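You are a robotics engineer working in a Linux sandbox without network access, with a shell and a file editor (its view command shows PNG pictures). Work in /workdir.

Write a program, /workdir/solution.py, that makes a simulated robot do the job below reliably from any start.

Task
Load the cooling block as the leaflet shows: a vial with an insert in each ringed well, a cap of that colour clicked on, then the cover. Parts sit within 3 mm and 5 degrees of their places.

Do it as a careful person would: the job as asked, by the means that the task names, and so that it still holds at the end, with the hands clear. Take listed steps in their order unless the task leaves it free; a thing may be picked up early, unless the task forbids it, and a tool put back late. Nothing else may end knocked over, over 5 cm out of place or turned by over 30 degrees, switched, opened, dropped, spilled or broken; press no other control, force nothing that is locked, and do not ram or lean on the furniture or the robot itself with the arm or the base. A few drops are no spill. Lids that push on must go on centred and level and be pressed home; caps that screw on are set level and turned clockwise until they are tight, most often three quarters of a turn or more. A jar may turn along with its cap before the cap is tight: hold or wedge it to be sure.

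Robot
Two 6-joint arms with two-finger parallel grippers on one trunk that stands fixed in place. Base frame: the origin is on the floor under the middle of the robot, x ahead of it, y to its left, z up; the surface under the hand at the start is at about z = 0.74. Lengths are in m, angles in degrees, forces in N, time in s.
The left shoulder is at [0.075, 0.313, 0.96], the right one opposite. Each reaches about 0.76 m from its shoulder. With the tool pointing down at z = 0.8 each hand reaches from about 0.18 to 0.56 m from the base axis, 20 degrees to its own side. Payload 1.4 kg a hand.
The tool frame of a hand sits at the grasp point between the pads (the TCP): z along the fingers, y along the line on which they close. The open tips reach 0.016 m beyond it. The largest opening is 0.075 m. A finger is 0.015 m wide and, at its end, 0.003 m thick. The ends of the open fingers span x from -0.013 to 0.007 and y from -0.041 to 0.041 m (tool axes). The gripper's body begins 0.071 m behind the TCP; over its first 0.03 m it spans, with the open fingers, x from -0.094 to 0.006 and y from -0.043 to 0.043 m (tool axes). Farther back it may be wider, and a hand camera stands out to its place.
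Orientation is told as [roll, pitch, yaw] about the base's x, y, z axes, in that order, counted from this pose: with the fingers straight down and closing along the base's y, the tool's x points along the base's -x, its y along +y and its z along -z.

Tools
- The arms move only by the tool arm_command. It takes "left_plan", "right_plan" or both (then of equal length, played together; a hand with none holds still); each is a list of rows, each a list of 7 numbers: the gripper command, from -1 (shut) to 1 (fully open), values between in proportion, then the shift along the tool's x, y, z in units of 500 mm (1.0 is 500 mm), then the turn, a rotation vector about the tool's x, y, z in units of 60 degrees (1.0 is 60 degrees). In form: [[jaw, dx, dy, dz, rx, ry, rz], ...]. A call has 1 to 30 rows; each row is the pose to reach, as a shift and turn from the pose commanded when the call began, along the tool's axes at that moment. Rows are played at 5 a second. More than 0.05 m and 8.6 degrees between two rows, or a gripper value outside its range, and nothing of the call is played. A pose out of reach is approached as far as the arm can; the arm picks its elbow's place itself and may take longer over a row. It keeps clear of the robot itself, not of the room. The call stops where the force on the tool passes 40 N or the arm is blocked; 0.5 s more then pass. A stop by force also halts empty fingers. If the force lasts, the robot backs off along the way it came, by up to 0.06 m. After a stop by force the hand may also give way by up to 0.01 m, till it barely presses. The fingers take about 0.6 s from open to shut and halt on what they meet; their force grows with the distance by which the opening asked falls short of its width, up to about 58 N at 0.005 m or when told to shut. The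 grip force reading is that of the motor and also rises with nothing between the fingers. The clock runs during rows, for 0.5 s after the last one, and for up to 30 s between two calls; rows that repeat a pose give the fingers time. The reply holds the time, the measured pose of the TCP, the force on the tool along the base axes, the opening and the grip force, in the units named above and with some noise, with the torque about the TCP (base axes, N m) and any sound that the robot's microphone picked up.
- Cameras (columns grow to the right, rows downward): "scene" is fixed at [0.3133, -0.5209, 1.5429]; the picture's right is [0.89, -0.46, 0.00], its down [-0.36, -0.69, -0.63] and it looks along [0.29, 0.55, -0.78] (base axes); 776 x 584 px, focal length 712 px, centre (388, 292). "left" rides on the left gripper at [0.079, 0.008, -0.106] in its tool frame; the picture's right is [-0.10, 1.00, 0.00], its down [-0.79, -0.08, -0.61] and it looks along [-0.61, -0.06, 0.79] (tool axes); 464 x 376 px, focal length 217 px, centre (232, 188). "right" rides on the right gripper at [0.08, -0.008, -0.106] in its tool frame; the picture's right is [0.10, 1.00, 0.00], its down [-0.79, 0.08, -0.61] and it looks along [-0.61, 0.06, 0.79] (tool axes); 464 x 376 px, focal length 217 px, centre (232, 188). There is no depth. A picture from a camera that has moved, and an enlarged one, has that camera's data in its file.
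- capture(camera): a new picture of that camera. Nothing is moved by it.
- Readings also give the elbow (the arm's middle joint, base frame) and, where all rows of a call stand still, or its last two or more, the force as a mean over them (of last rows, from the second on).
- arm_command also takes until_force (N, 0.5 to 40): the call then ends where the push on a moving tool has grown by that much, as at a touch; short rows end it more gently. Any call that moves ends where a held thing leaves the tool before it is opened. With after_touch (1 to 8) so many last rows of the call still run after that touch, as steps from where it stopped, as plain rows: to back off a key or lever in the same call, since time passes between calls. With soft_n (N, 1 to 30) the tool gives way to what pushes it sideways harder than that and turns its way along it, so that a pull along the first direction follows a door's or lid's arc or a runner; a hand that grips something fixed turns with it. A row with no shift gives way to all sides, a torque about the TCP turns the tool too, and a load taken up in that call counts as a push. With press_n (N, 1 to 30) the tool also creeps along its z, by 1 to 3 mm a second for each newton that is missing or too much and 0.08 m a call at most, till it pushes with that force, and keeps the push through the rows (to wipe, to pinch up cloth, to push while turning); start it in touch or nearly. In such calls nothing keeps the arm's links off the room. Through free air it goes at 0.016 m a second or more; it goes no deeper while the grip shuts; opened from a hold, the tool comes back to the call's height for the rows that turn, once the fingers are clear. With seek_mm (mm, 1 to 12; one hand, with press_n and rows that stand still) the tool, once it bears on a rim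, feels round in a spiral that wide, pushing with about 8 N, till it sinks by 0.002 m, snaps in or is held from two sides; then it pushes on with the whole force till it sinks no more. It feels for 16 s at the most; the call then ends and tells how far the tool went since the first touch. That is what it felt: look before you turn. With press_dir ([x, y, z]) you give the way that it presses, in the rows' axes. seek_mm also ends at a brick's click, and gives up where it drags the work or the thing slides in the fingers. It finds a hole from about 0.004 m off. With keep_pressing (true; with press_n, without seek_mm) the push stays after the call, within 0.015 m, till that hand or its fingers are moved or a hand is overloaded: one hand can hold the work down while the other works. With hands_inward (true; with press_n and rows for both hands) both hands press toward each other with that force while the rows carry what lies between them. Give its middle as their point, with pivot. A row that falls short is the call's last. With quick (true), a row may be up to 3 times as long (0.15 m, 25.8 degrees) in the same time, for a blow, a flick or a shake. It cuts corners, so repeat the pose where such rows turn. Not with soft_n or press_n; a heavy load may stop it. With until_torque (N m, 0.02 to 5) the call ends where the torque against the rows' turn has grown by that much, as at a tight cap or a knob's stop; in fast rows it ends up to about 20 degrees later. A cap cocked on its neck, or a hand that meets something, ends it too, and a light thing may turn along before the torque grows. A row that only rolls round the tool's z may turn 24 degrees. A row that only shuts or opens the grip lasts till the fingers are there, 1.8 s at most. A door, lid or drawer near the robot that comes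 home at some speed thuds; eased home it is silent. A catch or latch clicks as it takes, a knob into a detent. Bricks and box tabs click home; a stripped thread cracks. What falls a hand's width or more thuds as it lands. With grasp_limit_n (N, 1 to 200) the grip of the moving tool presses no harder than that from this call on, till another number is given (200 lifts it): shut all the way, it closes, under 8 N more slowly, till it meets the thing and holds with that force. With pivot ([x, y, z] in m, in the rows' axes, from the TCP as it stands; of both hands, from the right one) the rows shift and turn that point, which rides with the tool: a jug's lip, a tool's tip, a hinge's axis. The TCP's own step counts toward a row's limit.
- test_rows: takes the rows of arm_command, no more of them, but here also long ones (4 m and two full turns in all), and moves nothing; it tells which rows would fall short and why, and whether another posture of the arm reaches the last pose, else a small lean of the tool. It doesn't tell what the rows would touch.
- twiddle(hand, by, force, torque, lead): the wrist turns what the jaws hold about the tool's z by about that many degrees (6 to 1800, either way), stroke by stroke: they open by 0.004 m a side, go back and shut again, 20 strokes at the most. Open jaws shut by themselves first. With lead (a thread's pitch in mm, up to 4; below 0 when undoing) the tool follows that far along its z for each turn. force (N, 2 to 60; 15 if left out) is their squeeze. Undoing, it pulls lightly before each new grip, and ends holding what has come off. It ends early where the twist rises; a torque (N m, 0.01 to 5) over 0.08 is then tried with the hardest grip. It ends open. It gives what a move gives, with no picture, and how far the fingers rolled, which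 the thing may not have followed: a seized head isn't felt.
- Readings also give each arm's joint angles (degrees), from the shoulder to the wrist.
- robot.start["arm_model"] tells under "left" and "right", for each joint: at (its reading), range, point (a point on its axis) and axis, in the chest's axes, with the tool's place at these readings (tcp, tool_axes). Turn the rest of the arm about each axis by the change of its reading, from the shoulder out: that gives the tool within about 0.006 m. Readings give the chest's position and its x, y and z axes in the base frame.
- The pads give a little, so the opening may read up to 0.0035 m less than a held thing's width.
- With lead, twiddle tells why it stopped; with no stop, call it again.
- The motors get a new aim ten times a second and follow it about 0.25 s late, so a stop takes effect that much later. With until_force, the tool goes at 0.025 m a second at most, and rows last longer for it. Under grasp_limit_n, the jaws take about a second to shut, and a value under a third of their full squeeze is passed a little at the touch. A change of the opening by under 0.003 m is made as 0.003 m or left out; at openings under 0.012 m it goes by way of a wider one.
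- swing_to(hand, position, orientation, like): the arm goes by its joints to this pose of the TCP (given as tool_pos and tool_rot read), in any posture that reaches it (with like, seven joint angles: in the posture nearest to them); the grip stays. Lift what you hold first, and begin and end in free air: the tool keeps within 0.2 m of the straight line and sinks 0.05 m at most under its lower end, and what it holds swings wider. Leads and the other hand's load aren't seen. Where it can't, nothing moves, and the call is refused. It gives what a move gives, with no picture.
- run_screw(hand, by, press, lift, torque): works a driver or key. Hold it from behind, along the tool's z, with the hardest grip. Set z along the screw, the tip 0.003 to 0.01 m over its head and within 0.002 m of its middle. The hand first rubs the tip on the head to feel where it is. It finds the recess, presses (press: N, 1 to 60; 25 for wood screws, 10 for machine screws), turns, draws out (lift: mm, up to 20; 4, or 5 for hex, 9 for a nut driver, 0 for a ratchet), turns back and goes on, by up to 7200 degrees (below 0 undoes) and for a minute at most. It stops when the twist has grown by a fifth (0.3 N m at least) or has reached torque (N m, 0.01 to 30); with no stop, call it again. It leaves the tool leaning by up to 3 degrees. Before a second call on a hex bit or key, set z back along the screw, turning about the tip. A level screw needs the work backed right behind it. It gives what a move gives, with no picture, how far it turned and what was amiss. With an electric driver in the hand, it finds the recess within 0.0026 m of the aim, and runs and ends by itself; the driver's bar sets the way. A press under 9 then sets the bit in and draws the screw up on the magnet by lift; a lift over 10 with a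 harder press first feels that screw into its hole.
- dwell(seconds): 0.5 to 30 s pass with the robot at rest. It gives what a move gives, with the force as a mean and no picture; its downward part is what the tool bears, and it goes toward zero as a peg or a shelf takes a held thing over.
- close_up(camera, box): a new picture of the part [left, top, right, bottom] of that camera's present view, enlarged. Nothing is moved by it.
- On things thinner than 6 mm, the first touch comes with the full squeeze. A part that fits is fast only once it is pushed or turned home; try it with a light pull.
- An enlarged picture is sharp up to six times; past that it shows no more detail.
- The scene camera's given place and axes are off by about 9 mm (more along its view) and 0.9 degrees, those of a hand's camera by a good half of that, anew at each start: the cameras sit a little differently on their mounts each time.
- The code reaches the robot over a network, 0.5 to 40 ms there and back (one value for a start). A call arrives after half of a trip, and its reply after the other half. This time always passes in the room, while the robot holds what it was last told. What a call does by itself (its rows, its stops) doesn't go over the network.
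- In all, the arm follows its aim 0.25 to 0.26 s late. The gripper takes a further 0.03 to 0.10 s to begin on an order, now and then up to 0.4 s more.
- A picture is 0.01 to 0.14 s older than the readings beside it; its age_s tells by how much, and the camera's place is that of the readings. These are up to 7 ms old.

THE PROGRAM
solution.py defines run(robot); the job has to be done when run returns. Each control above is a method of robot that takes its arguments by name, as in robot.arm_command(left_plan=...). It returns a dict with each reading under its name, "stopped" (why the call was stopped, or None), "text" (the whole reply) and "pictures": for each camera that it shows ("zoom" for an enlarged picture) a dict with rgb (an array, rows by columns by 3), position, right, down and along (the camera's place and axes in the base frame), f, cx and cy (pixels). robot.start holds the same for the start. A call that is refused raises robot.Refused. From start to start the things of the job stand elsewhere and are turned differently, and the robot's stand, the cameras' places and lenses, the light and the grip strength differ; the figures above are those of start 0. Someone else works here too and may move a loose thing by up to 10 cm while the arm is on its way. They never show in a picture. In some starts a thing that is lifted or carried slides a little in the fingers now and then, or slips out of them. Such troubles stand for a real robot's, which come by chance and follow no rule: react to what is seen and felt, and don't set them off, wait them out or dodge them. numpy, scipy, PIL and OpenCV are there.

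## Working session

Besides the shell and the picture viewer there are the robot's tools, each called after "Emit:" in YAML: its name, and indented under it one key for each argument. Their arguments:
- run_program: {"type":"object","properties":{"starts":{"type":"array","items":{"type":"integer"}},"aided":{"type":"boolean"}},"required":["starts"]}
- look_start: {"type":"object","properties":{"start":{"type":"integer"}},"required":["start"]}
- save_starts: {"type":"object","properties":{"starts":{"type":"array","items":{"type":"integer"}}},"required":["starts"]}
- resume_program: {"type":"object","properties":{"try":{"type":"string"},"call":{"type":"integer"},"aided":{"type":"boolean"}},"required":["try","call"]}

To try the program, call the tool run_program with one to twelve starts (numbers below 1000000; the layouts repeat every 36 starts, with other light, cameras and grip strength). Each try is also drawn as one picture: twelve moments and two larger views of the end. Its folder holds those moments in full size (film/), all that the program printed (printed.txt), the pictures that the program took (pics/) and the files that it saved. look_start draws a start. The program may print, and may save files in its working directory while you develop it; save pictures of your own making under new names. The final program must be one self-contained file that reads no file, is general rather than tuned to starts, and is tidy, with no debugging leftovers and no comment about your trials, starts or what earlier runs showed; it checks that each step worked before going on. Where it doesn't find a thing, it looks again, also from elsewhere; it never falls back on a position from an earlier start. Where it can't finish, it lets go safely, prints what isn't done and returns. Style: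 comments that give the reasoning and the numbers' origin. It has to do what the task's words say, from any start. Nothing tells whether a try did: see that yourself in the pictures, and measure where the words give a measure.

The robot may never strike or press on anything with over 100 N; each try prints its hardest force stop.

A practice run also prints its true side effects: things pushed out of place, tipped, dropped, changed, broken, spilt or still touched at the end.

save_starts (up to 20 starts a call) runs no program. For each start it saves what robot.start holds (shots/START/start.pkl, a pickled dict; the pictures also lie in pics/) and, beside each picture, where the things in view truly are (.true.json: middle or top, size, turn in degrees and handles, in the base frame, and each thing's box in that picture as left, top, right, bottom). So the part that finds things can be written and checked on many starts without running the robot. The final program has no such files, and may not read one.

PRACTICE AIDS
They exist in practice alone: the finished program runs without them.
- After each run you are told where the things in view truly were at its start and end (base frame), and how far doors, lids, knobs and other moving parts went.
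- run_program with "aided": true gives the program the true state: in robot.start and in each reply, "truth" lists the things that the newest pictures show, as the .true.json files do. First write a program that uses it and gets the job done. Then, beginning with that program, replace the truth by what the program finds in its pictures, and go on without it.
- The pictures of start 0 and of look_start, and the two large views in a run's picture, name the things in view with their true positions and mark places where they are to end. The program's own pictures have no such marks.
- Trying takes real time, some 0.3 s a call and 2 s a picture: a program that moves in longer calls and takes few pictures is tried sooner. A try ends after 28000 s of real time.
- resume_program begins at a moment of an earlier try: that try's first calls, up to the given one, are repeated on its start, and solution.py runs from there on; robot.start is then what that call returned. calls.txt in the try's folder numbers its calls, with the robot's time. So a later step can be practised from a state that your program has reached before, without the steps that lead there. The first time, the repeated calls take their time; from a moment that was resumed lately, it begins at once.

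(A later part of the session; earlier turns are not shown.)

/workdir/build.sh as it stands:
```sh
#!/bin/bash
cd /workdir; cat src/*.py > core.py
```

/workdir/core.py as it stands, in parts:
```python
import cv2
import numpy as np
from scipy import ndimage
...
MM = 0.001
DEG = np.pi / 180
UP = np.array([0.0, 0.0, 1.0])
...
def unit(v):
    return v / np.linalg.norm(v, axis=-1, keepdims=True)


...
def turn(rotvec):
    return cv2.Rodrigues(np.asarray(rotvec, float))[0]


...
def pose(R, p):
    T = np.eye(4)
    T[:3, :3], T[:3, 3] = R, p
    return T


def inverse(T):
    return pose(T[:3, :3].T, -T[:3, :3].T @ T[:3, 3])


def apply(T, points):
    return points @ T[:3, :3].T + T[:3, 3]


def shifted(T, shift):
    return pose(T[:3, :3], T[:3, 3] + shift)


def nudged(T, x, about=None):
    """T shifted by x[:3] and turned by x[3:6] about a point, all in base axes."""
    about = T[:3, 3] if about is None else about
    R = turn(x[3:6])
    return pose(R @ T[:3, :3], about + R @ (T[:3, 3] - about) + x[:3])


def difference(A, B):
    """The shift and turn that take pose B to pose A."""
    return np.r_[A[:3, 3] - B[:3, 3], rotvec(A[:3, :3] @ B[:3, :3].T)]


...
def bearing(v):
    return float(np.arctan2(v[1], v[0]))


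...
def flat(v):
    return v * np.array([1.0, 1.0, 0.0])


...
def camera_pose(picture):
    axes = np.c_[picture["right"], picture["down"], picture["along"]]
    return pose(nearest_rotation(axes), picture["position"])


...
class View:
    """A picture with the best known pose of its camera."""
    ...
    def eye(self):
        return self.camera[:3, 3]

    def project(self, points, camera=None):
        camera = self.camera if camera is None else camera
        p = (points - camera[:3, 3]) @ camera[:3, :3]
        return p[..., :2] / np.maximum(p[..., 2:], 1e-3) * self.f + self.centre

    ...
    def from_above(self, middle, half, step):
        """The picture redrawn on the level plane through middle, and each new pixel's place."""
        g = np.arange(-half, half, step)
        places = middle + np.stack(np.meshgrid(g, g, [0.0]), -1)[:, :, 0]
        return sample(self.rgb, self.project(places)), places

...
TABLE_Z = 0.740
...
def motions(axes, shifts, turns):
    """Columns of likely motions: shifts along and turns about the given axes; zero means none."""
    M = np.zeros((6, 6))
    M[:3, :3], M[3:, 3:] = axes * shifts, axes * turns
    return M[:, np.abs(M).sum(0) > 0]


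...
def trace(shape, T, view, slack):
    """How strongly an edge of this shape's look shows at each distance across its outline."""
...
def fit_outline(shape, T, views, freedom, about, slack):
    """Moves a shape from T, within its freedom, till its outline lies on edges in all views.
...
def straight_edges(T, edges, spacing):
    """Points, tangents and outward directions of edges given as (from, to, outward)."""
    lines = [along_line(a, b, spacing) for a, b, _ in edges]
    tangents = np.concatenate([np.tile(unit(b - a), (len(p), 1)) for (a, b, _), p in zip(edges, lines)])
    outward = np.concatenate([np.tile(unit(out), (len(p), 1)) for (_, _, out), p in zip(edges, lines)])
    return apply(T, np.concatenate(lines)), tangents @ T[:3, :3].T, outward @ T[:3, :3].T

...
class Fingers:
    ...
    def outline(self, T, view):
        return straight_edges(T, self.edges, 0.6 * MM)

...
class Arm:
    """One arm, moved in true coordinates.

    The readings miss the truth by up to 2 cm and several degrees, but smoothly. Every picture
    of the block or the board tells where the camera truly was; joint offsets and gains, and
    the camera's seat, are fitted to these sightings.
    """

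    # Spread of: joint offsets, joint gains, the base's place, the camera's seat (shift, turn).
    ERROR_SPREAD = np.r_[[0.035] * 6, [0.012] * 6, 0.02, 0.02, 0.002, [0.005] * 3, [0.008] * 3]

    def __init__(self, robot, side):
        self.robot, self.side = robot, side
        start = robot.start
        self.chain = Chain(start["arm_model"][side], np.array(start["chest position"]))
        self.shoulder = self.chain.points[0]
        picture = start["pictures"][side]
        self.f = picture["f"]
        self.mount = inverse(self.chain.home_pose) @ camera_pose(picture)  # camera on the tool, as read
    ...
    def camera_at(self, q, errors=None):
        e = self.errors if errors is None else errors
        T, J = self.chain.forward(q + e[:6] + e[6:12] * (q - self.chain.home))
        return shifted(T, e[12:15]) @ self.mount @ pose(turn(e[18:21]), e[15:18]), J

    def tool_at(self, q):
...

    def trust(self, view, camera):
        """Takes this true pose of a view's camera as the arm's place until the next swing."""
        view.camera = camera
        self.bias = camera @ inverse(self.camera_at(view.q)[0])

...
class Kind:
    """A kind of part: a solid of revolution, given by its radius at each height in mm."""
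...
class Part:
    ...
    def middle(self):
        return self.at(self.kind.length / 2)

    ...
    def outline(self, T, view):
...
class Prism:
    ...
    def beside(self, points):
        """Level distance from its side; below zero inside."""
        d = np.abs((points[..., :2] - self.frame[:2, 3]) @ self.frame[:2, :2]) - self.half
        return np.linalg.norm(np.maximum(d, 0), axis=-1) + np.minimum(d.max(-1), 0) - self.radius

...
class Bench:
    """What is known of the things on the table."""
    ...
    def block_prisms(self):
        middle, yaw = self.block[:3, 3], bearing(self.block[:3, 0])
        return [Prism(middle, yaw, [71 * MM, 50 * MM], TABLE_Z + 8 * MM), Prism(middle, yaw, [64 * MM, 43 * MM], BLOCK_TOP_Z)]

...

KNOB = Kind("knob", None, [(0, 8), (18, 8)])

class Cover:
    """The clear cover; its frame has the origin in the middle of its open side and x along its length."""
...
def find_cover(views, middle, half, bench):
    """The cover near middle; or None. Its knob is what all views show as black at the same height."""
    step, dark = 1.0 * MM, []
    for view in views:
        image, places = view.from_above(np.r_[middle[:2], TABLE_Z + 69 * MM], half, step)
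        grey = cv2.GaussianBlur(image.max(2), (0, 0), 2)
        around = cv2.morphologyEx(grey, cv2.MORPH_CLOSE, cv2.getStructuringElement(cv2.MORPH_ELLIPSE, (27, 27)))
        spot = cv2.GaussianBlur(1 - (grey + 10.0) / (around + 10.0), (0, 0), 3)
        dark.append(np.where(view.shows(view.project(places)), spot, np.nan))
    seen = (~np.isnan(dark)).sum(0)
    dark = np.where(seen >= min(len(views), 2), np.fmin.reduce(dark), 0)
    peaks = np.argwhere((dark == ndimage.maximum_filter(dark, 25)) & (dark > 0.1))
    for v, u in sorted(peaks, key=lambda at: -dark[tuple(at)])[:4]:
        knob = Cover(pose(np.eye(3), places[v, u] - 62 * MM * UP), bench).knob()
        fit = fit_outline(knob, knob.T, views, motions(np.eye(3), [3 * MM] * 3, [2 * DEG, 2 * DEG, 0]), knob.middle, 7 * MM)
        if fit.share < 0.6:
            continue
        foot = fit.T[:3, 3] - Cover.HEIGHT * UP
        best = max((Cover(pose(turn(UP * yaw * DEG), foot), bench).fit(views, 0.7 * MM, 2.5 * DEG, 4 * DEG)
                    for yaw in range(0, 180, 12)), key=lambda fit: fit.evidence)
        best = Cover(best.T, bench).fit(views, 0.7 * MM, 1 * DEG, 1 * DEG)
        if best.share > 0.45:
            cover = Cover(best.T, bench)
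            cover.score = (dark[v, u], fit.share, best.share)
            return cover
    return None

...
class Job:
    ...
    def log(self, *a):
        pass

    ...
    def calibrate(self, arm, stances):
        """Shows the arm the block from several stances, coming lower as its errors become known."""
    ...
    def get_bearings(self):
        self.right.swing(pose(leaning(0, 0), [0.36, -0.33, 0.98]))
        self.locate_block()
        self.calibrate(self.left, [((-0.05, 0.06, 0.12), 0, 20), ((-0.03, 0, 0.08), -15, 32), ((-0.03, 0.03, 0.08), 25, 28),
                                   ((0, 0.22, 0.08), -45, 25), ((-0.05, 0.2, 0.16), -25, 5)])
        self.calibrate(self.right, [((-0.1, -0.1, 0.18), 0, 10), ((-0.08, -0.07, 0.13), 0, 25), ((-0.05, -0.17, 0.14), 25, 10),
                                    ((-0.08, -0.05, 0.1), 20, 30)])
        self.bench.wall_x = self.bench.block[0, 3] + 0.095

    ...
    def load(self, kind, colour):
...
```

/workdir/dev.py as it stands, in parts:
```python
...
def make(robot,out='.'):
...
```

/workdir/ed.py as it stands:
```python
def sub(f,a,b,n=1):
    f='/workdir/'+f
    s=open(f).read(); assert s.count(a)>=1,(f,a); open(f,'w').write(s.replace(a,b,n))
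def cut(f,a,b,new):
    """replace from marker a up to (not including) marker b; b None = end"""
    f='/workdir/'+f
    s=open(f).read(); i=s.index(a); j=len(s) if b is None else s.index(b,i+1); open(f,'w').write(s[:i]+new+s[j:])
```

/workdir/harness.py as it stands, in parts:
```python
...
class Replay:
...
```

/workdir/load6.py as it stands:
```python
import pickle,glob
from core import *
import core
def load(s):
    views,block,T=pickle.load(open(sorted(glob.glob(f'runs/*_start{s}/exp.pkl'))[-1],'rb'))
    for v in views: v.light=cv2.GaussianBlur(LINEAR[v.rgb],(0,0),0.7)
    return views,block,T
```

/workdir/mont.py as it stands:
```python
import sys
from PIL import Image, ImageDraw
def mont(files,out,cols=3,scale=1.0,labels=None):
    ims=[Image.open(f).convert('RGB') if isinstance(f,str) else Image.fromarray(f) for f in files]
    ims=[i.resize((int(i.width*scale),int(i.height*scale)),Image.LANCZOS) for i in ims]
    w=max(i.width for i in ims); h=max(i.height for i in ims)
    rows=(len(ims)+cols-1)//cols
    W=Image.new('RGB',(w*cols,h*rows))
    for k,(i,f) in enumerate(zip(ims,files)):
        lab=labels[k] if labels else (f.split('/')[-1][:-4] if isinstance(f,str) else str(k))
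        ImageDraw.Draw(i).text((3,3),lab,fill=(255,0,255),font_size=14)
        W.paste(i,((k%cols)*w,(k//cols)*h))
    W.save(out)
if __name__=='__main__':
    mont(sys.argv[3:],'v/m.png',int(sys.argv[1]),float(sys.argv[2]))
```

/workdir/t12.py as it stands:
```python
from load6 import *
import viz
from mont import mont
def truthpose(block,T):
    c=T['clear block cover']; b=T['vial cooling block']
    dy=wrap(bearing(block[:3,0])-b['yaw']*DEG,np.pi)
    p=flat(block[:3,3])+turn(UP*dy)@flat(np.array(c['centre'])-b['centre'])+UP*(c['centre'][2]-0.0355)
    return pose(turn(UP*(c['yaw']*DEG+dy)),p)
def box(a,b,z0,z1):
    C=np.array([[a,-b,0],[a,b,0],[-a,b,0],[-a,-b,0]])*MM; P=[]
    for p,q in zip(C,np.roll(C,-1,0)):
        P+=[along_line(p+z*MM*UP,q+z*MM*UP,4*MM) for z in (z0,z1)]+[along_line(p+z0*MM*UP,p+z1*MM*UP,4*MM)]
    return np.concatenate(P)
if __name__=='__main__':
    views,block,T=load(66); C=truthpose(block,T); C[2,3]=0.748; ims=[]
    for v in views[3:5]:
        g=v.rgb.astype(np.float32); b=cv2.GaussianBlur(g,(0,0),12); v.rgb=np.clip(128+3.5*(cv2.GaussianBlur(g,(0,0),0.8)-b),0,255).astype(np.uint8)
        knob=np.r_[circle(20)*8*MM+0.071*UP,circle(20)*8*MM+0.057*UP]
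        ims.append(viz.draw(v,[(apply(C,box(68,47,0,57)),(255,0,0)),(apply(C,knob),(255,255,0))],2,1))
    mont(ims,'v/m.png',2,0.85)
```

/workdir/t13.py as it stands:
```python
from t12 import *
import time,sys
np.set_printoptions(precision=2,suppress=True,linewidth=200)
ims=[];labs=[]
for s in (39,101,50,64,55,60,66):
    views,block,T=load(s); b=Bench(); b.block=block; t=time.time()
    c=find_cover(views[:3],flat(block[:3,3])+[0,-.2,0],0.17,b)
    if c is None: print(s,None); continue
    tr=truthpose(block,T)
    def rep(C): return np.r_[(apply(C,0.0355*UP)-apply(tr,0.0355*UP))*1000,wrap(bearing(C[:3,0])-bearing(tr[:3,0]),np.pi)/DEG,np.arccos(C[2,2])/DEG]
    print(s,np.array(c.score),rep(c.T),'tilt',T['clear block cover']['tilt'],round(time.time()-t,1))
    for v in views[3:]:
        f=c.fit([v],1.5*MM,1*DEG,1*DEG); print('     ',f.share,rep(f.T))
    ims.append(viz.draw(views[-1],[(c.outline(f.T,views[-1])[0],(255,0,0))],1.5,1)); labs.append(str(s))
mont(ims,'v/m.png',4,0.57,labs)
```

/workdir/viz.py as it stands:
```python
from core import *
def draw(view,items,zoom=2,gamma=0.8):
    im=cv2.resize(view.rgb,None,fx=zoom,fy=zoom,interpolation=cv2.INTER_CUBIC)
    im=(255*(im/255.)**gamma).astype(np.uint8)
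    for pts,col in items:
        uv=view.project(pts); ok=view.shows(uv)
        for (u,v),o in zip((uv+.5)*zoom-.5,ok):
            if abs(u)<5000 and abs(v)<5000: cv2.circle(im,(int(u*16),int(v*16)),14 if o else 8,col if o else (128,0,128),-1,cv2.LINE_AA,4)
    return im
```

View /workdir/v/m.png

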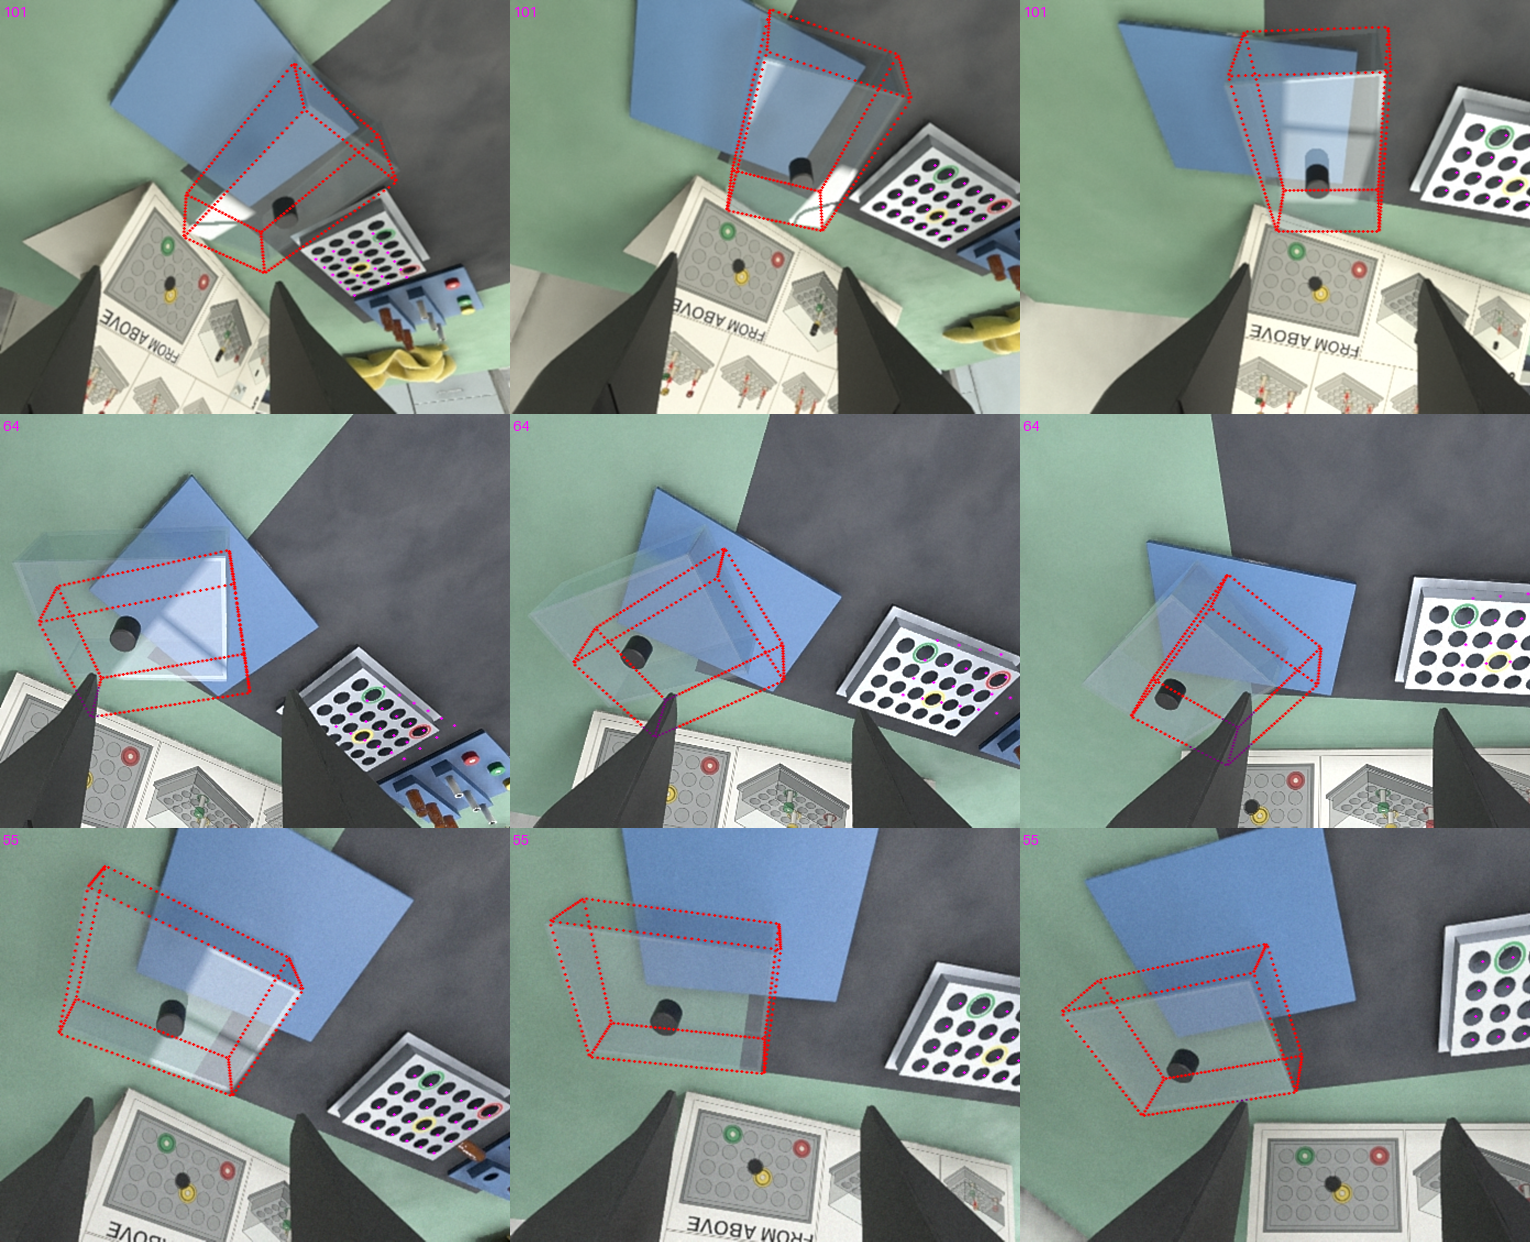

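```bash
cd /workdir && python - <<'E'
from ed import *
sub('src/f_arm.py','''    # Spread of: joint offsets, joint gains, the base's place, the camera's seat (shift, turn).
    ERROR_SPREAD = np.r_[[0.035] * 6, [0.012] * 6, 0.02, 0.02, 0.002, [0.005] * 3, [0.008] * 3]
''','''    # Spread of: joint offsets, joint gains, the camera's seat (shift, turn), and the shift
    # and yaw of the frame that the block's pose is given in.
    ERROR_SPREAD = np.r_[[0.035] * 6, [0.012] * 6, [0.005] * 3, [0.008] * 3, 0.025, 0.025, 0.002, 0.1]
''')
sub('src/f_arm.py','''        return shifted(T, e[12:15]) @ self.mount @ pose(turn(e[18:21]), e[15:18]), J
''','''        return self.frame(e) @ T @ self.mount @ pose(turn(e[15:18]), e[12:15]), J

    @staticmethod
    def frame(errors):
        return nudged(np.eye(4), np.r_[errors[18:21], UP * errors[21]], np.array([0.5, 0, 0]))
''')
sub('src/f_arm.py','''    def trust(self''','''    def rebase(self):
        """Puts the sightings into the robot's own frame, as they now show it; gives that change."""
        change = inverse(self.frame(self.errors * (np.arange(22) != 20)))
        self.sightings = [(q, change @ camera) for q, camera in self.sightings]
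        self.errors[[18, 19, 21]] = 0
        return change

    def trust(self''')
sub('src/j_job.py','''        self.calibrate(self.right,''','''        self.bench.block = self.left.rebase() @ self.bench.block
        self.log("block", self.bench.block[:3, 3] * 1000, bearing(self.bench.block[:3, 0]) / DEG, len(self.left.sightings))
        self.calibrate(self.right,''')
cut('src/h_cover.py','    peaks = np.argwhere',None,'''    dark[bench.block_prisms()[0].beside(places) < 30 * MM] = 0
    peaks = np.argwhere((dark == ndimage.maximum_filter(dark, 25)) & (dark > 0.2))
    for v, u in sorted(peaks, key=lambda at: -dark[tuple(at)])[:3]:
        foot = places[v, u] - 62 * MM * UP
        knob = Cover(pose(np.eye(3), foot), bench).knob()
        # The cameras' places disagree by some millimetres; each is shifted to agree on the knob.
        lined_up = []
        for view in views:
            freedom = motions(np.eye(3), [2.5 * MM, 2.5 * MM, 0], [2 * DEG, 2 * DEG, 0])
            fit = fit_outline(knob, knob.T, [view], freedom, knob.middle, 6 * MM)
            if fit.share > 0.5:
                lined_up.append(copy.copy(view))
                lined_up[-1].camera = shifted(view.camera, knob.middle - apply(fit.T, KNOB.length / 2 * UP))
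        if not lined_up:
            continue
        best = max((Cover(pose(turn(UP * yaw * DEG), foot), bench).fit(lined_up, 0.7 * MM, 2.5 * DEG, 4 * DEG)
                    for yaw in range(0, 180, 12)), key=lambda fit: fit.evidence)
        best = Cover(best.T, bench).fit(lined_up, 0.7 * MM, 1 * DEG, 1 * DEG)
        if best.share > 0.5:
            cover = Cover(best.T, bench)
            cover.score = (dark[v, u], len(lined_up), best.share)
            return cover
    return None
''')
sub('src/a_geometry.py','import cv2\n','import copy\n\nimport cv2\n')
E
./build.sh; python t13.py; cat > t14.py <<'E'
import sys,harness,dev,core,numpy as np
from core import *
for d in sys.argv[1:]:
    rp=harness.Replay(d); job,f=dev.make(rp,'v')
    try: job.get_bearings()
    except EOFError as e: print(e)
    b=job.bench.block
    print(d,b[:3,3],bearing(b[:3,0])/DEG)
    for arm in (job.left,job.right):
        print('  ',len(arm.sightings),np.sqrt(np.mean([difference(arm.camera_at(q)[0],C)**2 for q,C in arm.sightings],0))*1000 if arm.sightings else '')
E
python t14.py runs/020_start*
```

```text
39 [0.58 3.   0.87] [-2.16  0.12  0.22  0.72  4.67] tilt 5 2.1
      0.7348242811501597 [1.91 1.45 2.63 0.56 4.72]
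      0.7482993197278912 [ 0.38 -1.16  0.19  0.15  4.77]
101 [0.31 3.   0.53] [131.29   4.7    1.59 -30.62   7.16] tilt 5 3.9
      0.42857142857142855 [127.31   5.36   1.7  -32.36   6.68]
      0.4623115577889447 [130.02   1.08   5.63 -31.35   5.78]
50 [0.52 3.   0.8 ] [-0.44 -2.1  -0.96  0.14  6.71] tilt 6 2.0
      0.8303571428571429 [ 0.01 -1.9  -0.88 -0.14  5.35]
      0.7443609022556391 [-1.62 -2.22 -0.97 -0.65  5.46]
64 [0.61 3.   0.88] [-18.83 -29.83  -1.25  -8.28   6.38] tilt 6 1.9
      0.812987012987013 [-15.98 -33.08  -0.19  -8.15   6.4 ]
      0.6308724832214765 [-15.03 -28.09  -0.46  -8.18   6.71]
55 [0.55 3.   0.59] [149.42  84.14   1.32  75.56   4.99] tilt 5 2.1
      0.547945205479452 [150.73  83.21   0.74  75.92   4.76]
      0.49107142857142855 [146.15  83.16   1.1   76.27   1.53]
60 [0.61 3.   0.81] [-5.39 -1.67 -1.34  0.29  5.45] tilt 5 2.0
      0.7519685039370079 [-1.38  0.09 -0.66 -0.1   6.4 ]
      0.7237762237762237 [-0.06 -1.8  -2.82 -0.2   5.17]
66 [0.61 3.   0.89] [-6.41 -3.01 -1.12  0.41  0.37] tilt 0 1.9
      0.7100591715976331 [-0.65 -1.3   0.21  0.16  0.67]
      0.6242236024844721 [-5.22 -1.93  1.07  0.    0.84]
runs/020_start101 [0.54 0.09 0.77] -90.44989125873788
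   6 [0.53 1.17 0.14 4.08 0.37 1.21]
   4 [0.28 1.23 0.37 1.14 1.26 3.21]
runs/020_start39 [ 0.5  -0.11  0.77] -90.60624898158032
   6 [0.74 1.16 0.23 1.1  0.37 2.05]
   4 [0.44 0.47 0.38 1.84 0.8  1.7 ]
runs/020_start50 [ 0.49 -0.06  0.77] -90.42691735305645
   6 [0.76 0.9  0.51 1.93 0.52 1.63]
   4 [0.67 0.97 0.21 1.76 0.75 2.1 ]
runs/020_start55 [ 0.55 -0.06  0.77] -90.07398523921236
   7 [1.17 2.37 0.91 2.78 0.86 5.13]
   4 [0.75 0.83 0.31 1.8  0.21 1.37]
replay diverged at 19: swing_to
runs/020_start64 [0.55 0.04 0.77] -80.94744478097371
   5 [0.67 0.94 0.11 2.63 0.45 1.31]
   0 
```

```bash
cd /workdir && python - <<'E'
from ed import *
sub('src/h_cover.py','''        if best.share > 0.5:
''','''        print('      cand',places[v,u],dark[v,u],len(lined_up),best.share)
        if best.share > 0.68:
''')
E
./build.sh; python t13.py | grep -v '^      0'; python - <<'E'
from t12 import *
views,block,T=load(101); middle=flat(block[:3,3])+[0,-.2,0]; ims=[]
for view in views[:3]:
    image, places = view.from_above(np.r_[middle[:2], TABLE_Z + 69 * MM], 0.17, 1e-3)
    grey = cv2.GaussianBlur(image.max(2), (0, 0), 2)
    around = cv2.morphologyEx(grey, cv2.MORPH_CLOSE, cv2.getStructuringElement(cv2.MORPH_ELLIPSE, (27, 27)))
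    spot = cv2.GaussianBlur(1 - (grey + 10.0) / (around + 10.0), (0, 0), 3)
    ims+=[image,np.dstack([(spot*400).clip(0,255).astype(np.uint8)]*3)]
mont(ims,'v/m.png',6,0.75)
E
```

```text
      cand [ 0.48 -0.32  0.81] 0.5818719037739061 3 0.8685403445149592
39 [0.58 3.   0.87] [-2.16  0.12  0.22  0.72  4.67] tilt 5 2.0
      cand [ 0.54 -0.08  0.81] 0.5022395465572086 3 0.46153846153846156
      cand [ 0.68 -0.07  0.81] 0.30694846647507434 3 0.5290159798149706
      cand [ 0.55 -0.01  0.81] 0.2689783322149938 2 0.45081967213114754
101 None
      cand [ 0.46 -0.32  0.81] 0.5187192367244691 3 0.8012618296529969
50 [0.52 3.   0.8 ] [-0.44 -2.1  -0.96  0.14  6.71] tilt 6 1.9
      cand [ 0.6  -0.24  0.81] 0.6105591797151436 3 0.8787625418060201
64 [0.61 3.   0.88] [-18.83 -29.83  -1.25  -8.28   6.38] tilt 6 1.9
      cand [ 0.7  -0.22  0.81] 0.55340141789348 3 0.588034188034188
      cand [ 0.55 -0.31  0.81] 0.5443948603953711 3 0.8475609756097561
55 [0.54 3.   0.85] [-5.11 -1.49 -0.58 -0.03  4.63] tilt 5 3.9
      cand [ 0.55 -0.12  0.81] 0.6084957346211606 3 0.8116776315789473
60 [0.61 3.   0.81] [-5.39 -1.67 -1.34  0.29  5.45] tilt 5 2.1
      cand [ 0.57 -0.17  0.81] 0.6140294484888867 3 0.8933209647495362
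66 [0.61 3.   0.89] [-6.41 -3.01 -1.12  0.41  0.37] tilt 0 1.9
```

View /workdir/v/m.png

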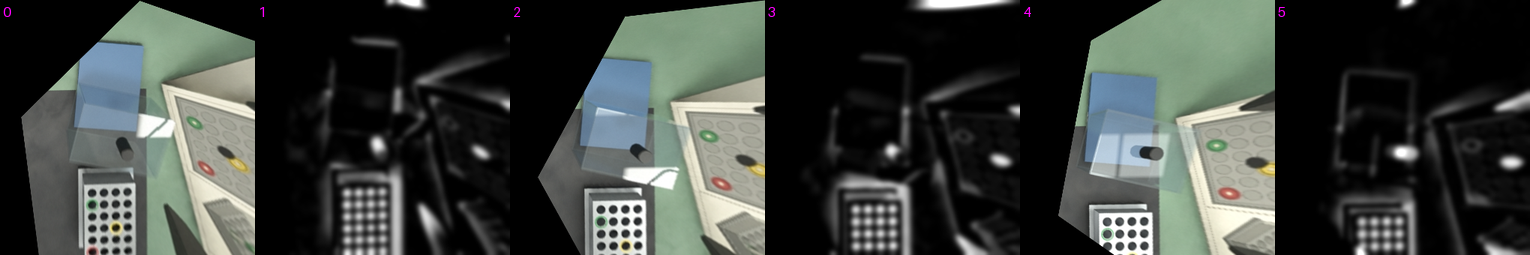

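```bash
cd /workdir && python - <<'E'
from t12 import *
np.set_printoptions(precision=1,suppress=True)
views,block,T=load(101); b=Bench(); b.block=block; ims=[]
tr=truthpose(block,T); print(tr[:3,3]*1000)
knob=Cover(pose(np.eye(3),[0.54,-0.08,0.747]),b).knob()
for view in views[:3]:
    for sh in (2.5,5):
        fit = fit_outline(knob, knob.T, [view], motions(np.eye(3), [sh * MM, sh * MM, 0], [2 * DEG, 2 * DEG, 0]), knob.middle, 2.4*sh * MM)
        print(fit.share,fit.visible,fit.T[:3,3]*1000)
        im=viz.draw(view,[(knob.outline(fit.T,view)[0][::2],(255,0,0))],5,1); u,v=(view.project(knob.middle)*5).astype(int); ims.append(im[v-120:v+120,u-120:u+120])
mont(ims,'v/m.png',6,1)
E
```

```text
[543.9 -73.8 744.5]
1.0 [101] [535.8 -81.3 800. ]
1.0 [101] [535.8 -81.3 800. ]
0.8316831683168316 [101] [543.3 -75.7 800. ]
0.8415841584158416 [101] [543.3 -75.7 800. ]
0.8316831683168316 [101] [543.7 -75.4 800. ]
0.8415841584158416 [101] [543.7 -75.4 800. ]
```

View /workdir/v/m.png

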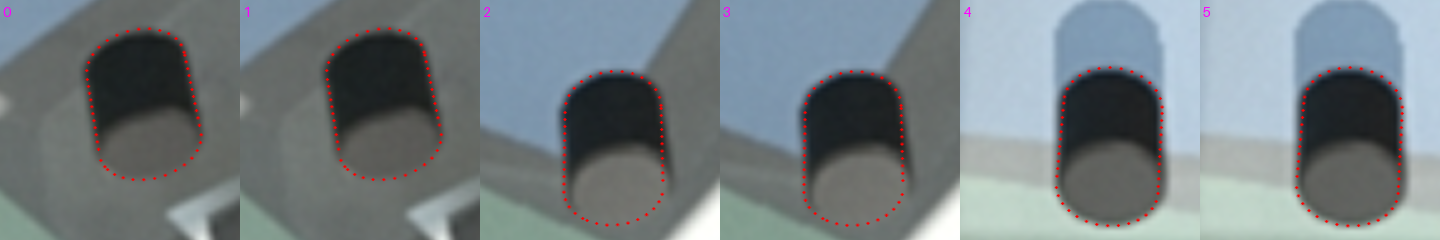

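```bash
cd /workdir && python - <<'E'
from t12 import *
import copy
np.set_printoptions(precision=2,suppress=True)
views,block,T=load(101); b=Bench(); b.block=block; ims=[]
tr=truthpose(block,T); foot=np.array([0.54,-0.08,0.747])
knob=Cover(pose(np.eye(3),foot),b).knob(); L=[]
for view in views[:3]:
    fit = fit_outline(knob, knob.T, [view], motions(np.eye(3), [2.5 * MM, 2.5 * MM, 0], [2 * DEG, 2 * DEG, 0]), knob.middle, 6 * MM)
    print(fit.T[:3,2]/DEG)
    v=copy.copy(view); v.camera=shifted(view.camera, knob.middle - apply(fit.T, KNOB.length / 2 * UP)); L.append(v)
for yaw in (0,12,24):
  for sh in (0.7,2):
    f=Cover(pose(turn(UP * yaw * DEG), foot), b).fit(L, sh * MM, 2.5 * DEG, 4 * DEG); print(yaw,sh,f.shares,f.T[:3,2]/DEG,bearing(f.T[:3,0])/DEG,f.T[:3,3]*1000)
    if yaw==12: ims+=[viz.draw(v,[(Cover(f.T,b).outline(f.T,v)[0],(255,0,0))],1.1,1) for v in L]
for v in L:
    f=Cover(pose(turn(UP * 12 * DEG), foot), b).fit([v], 2 * MM, 2.5 * DEG, 4 * DEG); print(f.shares,f.T[:3,2]/DEG,bearing(f.T[:3,0])/DEG,f.T[:3,3]*1000)
mont(ims[:3],'v/m.png',3,1)
E
```

```text
[-1.76 -0.03 57.27]
[ 2.57  1.12 57.23]
[ 1.98  1.49 57.24]
0 0.7 [0.36 0.6  0.64] [-3.04  3.56 57.1 ] 12.842923803399696 [545.61 -82.98 746.86]
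0 2 [0.41 0.76 0.62] [-0.65  5.4  57.04] 12.738397484287399 [542.29 -84.56 745.69]
12 0.7 [0.43 0.76 0.62] [-0.66  5.38 57.04] 12.740627098266419 [542.27 -84.58 745.76]
12 2 [0.42 0.76 0.62] [-0.64  5.41 57.04] 12.744877050230327 [542.3  -84.57 745.66]
24 0.7 [0.42 0.77 0.62] [-0.64  5.31 57.05] 12.78927056845633 [542.24 -84.5  745.77]
24 2 [0.35 0.58 0.65] [-3.11  3.32 57.11] 13.121601573043488 [545.67 -82.8  746.98]
[0.57] [ 0.03  4.16 57.14] 12.519988148244547 [543.26 -79.63 744.91]
[0.82] [-0.45  4.9  57.08] 12.77143603359709 [542.8  -83.42 743.75]
[0.85] [-0.48  4.29 57.13] 12.967654249089017 [543.18 -84.46 744.13]
```

```bash
cd /workdir && python - <<'E'
from ed import *
cut('src/h_cover.py','        foot = places[v, u]',None,'''        knob = Cover(pose(np.eye(3), places[v, u] - 62 * MM * UP), bench).knob()
        for view in views:  # one at a time, as the cameras' places disagree by some millimetres
            freedom = motions(np.eye(3), [2.5 * MM, 2.5 * MM, 0], [2 * DEG, 2 * DEG, 0])
            foot = fit_outline(knob, knob.T, [view], freedom, knob.middle, 6 * MM).T[:3, 3] - Cover.HEIGHT * UP
            fit = max((Cover(pose(turn(UP * yaw * DEG), foot), bench).fit([view], 1.5 * MM, 2.5 * DEG, 4 * DEG)
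                       for yaw in range(0, 180, 12)), key=lambda fit: fit.evidence)
            fit = Cover(fit.T, bench).fit([view], 1.5 * MM, 1 * DEG, 1 * DEG)
            print('      cand',places[v,u],dark[v,u],fit.share,fit.visible)
            if fit.share > 0.72 and fit.agree.sum() > 200:
                return Cover(fit.T, bench)
    return None
''')
sub('src/a_geometry.py','import copy\n\n','')
sub('src/h_cover.py','[(0, 8), (18, 8)]','[(0, 8.3), (18, 8.3)]')
sub('t13.py','np.array(c.score),','')
E
./build.sh; python t13.py; python - <<'E'
# dimensions: scan
from t12 import *
import core
data=[]
for s in (39,101,50,64,55,60,66):
    views,block,T=load(s); b=Bench(); b.block=block
    import io,contextlib
    with contextlib.redirect_stdout(io.StringIO()): c=find_cover(views[:3],flat(block[:3,3])+[0,-.2,0],0.17,b)
    for v in views[3:]: data.append((Cover(c.fit([v],2*MM,1*DEG,1*DEG).T,b),v))
def score(): return np.mean([Cover(c.T,c.bench).fit([v],1*MM,0.5*DEG,0.5*DEG).share for c,v in data])
for H in (51,52,53,54,55):
    Cover.HEIGHT=H*MM; core.KNOB=Kind('k',None,[(0,8.3),(71-H,8.3)]); print('H',H,score())
Cover.HEIGHT=53*MM
for r in (7.8,8,8.3,8.6,9):
    core.KNOB=Kind('k',None,[(0,r),(18,r)]); print('r',r,score())
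E
```

```text
      cand [ 0.48 -0.32  0.81] 0.5818719037739061 0.9274193548387096 [372]
39 [ 1.27 -0.89 -1.42  0.74  4.66] tilt 5 0.8
      0.8875 [5.26 1.1  0.36 0.42 4.44]
      0.7694915254237288 [ 0.48 -1.19  0.09  0.25  4.84]
      cand [ 0.54 -0.08  0.81] 0.5022395465572086 0.8092909535452323 [409]
101 [-4.41 -1.17 -6.83  0.69  5.59] tilt 5 0.8
      0.5322033898305085 [-0.71 -0.36 -6.46  0.3   5.25]
      0.5 [ 1.41  1.03 -6.38 -0.01  3.53]
      cand [ 0.46 -0.32  0.81] 0.5187192367244691 0.8571428571428571 [238]
50 [-2.24 -2.76 -1.36 -0.12  1.48] tilt 6 0.6
      0.7283582089552239 [-0.83 -2.64 -2.61 -0.46  2.54]
      0.6541353383458647 [-3.   -2.8  -1.21 -0.58  3.4 ]
      cand [ 0.6  -0.24  0.81] 0.6105591797151436 0.9133663366336634 [404]
64 [-13.55 -27.14  -1.63  -8.08   6.42] tilt 6 0.8
      0.7208121827411168 [-12.63 -30.93  -3.04  -8.13   6.95]
      0.7375415282392026 [-14.91 -27.63  -0.17  -7.87   6.71]
      cand [ 0.7  -0.22  0.81] 0.55340141789348 0.6503667481662592 [409]
      cand [ 0.7  -0.22  0.81] 0.55340141789348 0.6454767726161369 [409]
      cand [ 0.7  -0.22  0.81] 0.55340141789348 0.6424731182795699 [372]
      cand [ 0.55 -0.31  0.81] 0.5443948603953711 0.8817204301075269 [372]
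55 [-0.88 -1.04 -1.52  0.05  4.33] tilt 5 2.8
      0.8346883468834688 [-3.18 -1.63 -0.22  0.01  4.66]
      0.808641975308642 [-2.52 -4.   -0.95 -0.13  4.57]
      cand [ 0.55 -0.12  0.81] 0.6084957346211606 0.8436724565756824 [403]
60 [ 0.62  0.59 -3.7   0.75  4.91] tilt 5 0.8
      0.7404580152671756 [ 0.17  0.29 -1.17 -0.34  5.78]
      0.794425087108014 [-0.04 -1.8  -2.82 -0.19  5.19]
      cand [ 0.57 -0.17  0.81] 0.6140294484888867 0.9002770083102493 [361]
66 [-0.41 -1.72 -1.08  0.53  0.49] tilt 0 0.7
      0.8852941176470588 [ 0.18 -1.63  0.02  0.36  0.22]
      0.7780979827089337 [-0.34 -2.2   0.42  0.14  0.62]
H 51 0.7281641707212764
H 52 0.7635056753363542
H 53 0.7736199071516155
H 54 0.7704958883345208
H 55 0.7363409994040273
r 7.8 0.7271465596129528
r 8 0.7358171901144488
r 8.3 0.7736199071516155
r 8.6 0.8188609037454755
r 9 0.8066893256332011
```

```bash
cd /workdir && python - <<'E'
from ed import *
sub('src/h_cover.py','[(0, 8.3), (18, 8.3)]','[(0, 8.8), (18, 8.8)]')
sub('src/h_cover.py',"            print('      cand',places[v,u],dark[v,u],fit.share,fit.visible)\n",'')
E
./build.sh; python - <<'E'
from t12 import *
import core
np.set_printoptions(precision=2,suppress=True,linewidth=200)
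data=[]
for s in (39,101,50,64,55,60,66):
    views,block,T=load(s); b=Bench(); b.block=block
    c=find_cover(views[:3],flat(block[:3,3])+[0,-.2,0],0.17,b)
    for v in views[3:]:
        rng=np.random.default_rng(0)
        f=max((Cover(nudged(c.T,rng.normal(size=6)*np.r_[[2*MM]*3,2*DEG,2*DEG,0],c.knob().middle),b).fit([v],1.5*MM,1.5*DEG,1*DEG) for k in range(12)),key=lambda f:f.evidence)
        print(s,round(f.share,2),f.T[:3,2]/DEG,f.T[:3,3]*1000,apply(f.T,c.corners)[:,2].min()*1000); data.append((Cover(f.T,b),v))
pickle.dump([(c.T,v) for c,v in data],open('v/cov.pkl','wb'))
class E:
    looks=None
    def __init__(s,t,h,near): s.t,s.h,s.near=t,h,near
    def outline(s,T,view):
        C=np.c_[(Cover.HALF-s.t*MM)*[[1,-1],[1,1],[-1,1],[-1,-1]],np.full(4,s.h*MM)]; eye=apply(inverse(T),view.eye); ed=[]
        for a,b in zip(C,np.roll(C,-1,0)):
            out=unit(np.cross(b-a,UP))
            if ((eye-a)@out>0)==s.near: ed.append((a,b,out))
        return straight_edges(T,ed,2.5*MM)
for near in (True,False):
  for hs in ((54,53,52,51,50,49),(1,0,-1)):
    print('near',near,'cols inset -1..5')
    for h in hs:
        row=[]
        for t in range(-1,6):
            m=[]
            for c,v in data:
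                try: tr=trace(E(t,h,near),c.T,v,1*MM)
                except ValueError: continue
                if tr: m.append(tr['merit'][:,np.argmin(np.abs(tr['steps']))].mean())
            row.append(np.mean(m))
        print(h,np.array(row))
E
```

```text
39 0.96 [ 4.41  0.3  57.12] [ 487.21 -317.36  745.95] 740.2542032943459
39 0.84 [ 4.84  0.14 57.09] [ 482.17 -319.57  745.69] 739.3511996423828
101 0.62 [ 8.65  7.25 56.17] [535.66 -79.3  738.26] 722.087303874958
101 0.87 [-0.44  4.66 57.1 ] [545.48 -75.12 744.64] 740.1703218340747
50 0.94 [-4.06 -3.44 57.05] [ 460.58 -319.8   746.71] 739.9478450399547
50 0.82 [-4.3  -3.65 57.02] [ 459.14 -319.83  746.42] 739.2199974252535
64 0.85 [ 4.07 -4.66 56.96] [ 594.85 -233.29  747.62] 740.1428128430881
64 0.82 [ 3.89 -5.33 56.91] [ 595.73 -227.71  747.55] 739.1183418698264
55 0.86 [ 4.46 -1.24 57.11] [ 546.76 -311.54  745.39] 739.8935063627546
55 0.86 [ 4.24 -1.59 57.12] [ 547.49 -313.72  744.77] 739.0856539938463
60 0.81 [ 4.62  3.26 57.02] [ 550.23 -121.39  746.44] 738.3323633306228
60 0.85 [ 4.66  2.59 57.05] [ 550.02 -123.11  744.94] 737.4370483456228
66 0.95 [-0.17  0.22 57.3 ] [ 580.19 -166.62  747.48] 747.0762188758696
66 0.82 [-0.23  0.3  57.29] [ 579.75 -167.35  747.9 ] 747.3590922568269
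near True cols inset -1..5
54 [0.3  0.28 0.15 0.12 0.11 0.1  0.1 ]
53 [0.16 0.42 0.14 0.16 0.11 0.09 0.1 ]
52 [0.26 0.26 0.28 0.19 0.12 0.09 0.1 ]
51 [0.22 0.24 0.32 0.14 0.22 0.07 0.09]
50 [0.06 0.35 0.22 0.24 0.27 0.11 0.07]
49 [0.06 0.25 0.28 0.23 0.22 0.2  0.09]
near True cols inset -1..5
1 [0.25 0.34 0.07 0.21 0.36 0.09 0.09]
0 [0.11 0.41 0.1  0.08 0.42 0.12 0.08]
-1 [0.08 0.36 0.21 0.05 0.33 0.28 0.07]
near False cols inset -1..5
54 [0.16 0.34 0.34 0.28 0.25 0.21 0.23]
53 [0.29 0.37 0.29 0.22 0.21 0.22 0.23]
52 [0.32 0.31 0.23 0.2  0.21 0.23 0.25]
51 [0.27 0.27 0.23 0.17 0.23 0.27 0.22]
50 [0.26 0.28 0.16 0.19 0.3  0.22 0.14]
49 [0.26 0.2  0.18 0.26 0.25 0.13 0.13]
near False cols inset -1..5
1 [0.15 0.21 0.2  0.16 0.24 0.27 0.2 ]
0 [0.18 0.24 0.16 0.2  0.3  0.22 0.15]
-1 [0.22 0.2  0.19 0.27 0.26 0.16 0.14]
```

```bash
cd /workdir
python - <<'E'
import pickle,harness
from core import *
from mont import mont
for s in (0,3,30):
    st=pickle.load(open(f'shots/{s}/start.pkl','rb')); p=st['pictures']['scene']; v=View(p,camera_pose(p))
    im,pl=v.from_above(np.array([0.45,0,0.74]),0.45,0.002)
    for x in np.arange(0,0.9,0.1): im[:,int(x/0.002)]=(255,0,0)
    for y in np.arange(-0.4,0.45,0.1): im[int((y+0.45)/0.002)]=(255,0,0)
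    cv2.imwrite(f'v/a{s}.png',im[::-1,:,::-1])
rp=harness.Replay('runs/018_start8')
mont([f'v/a{s}.png' for s in (0,3,30)]+[rp.index[i] for i in (166,167,189,190,215,216)],'v/m.png',3,0.9)
E
```

```text
(no output)
```

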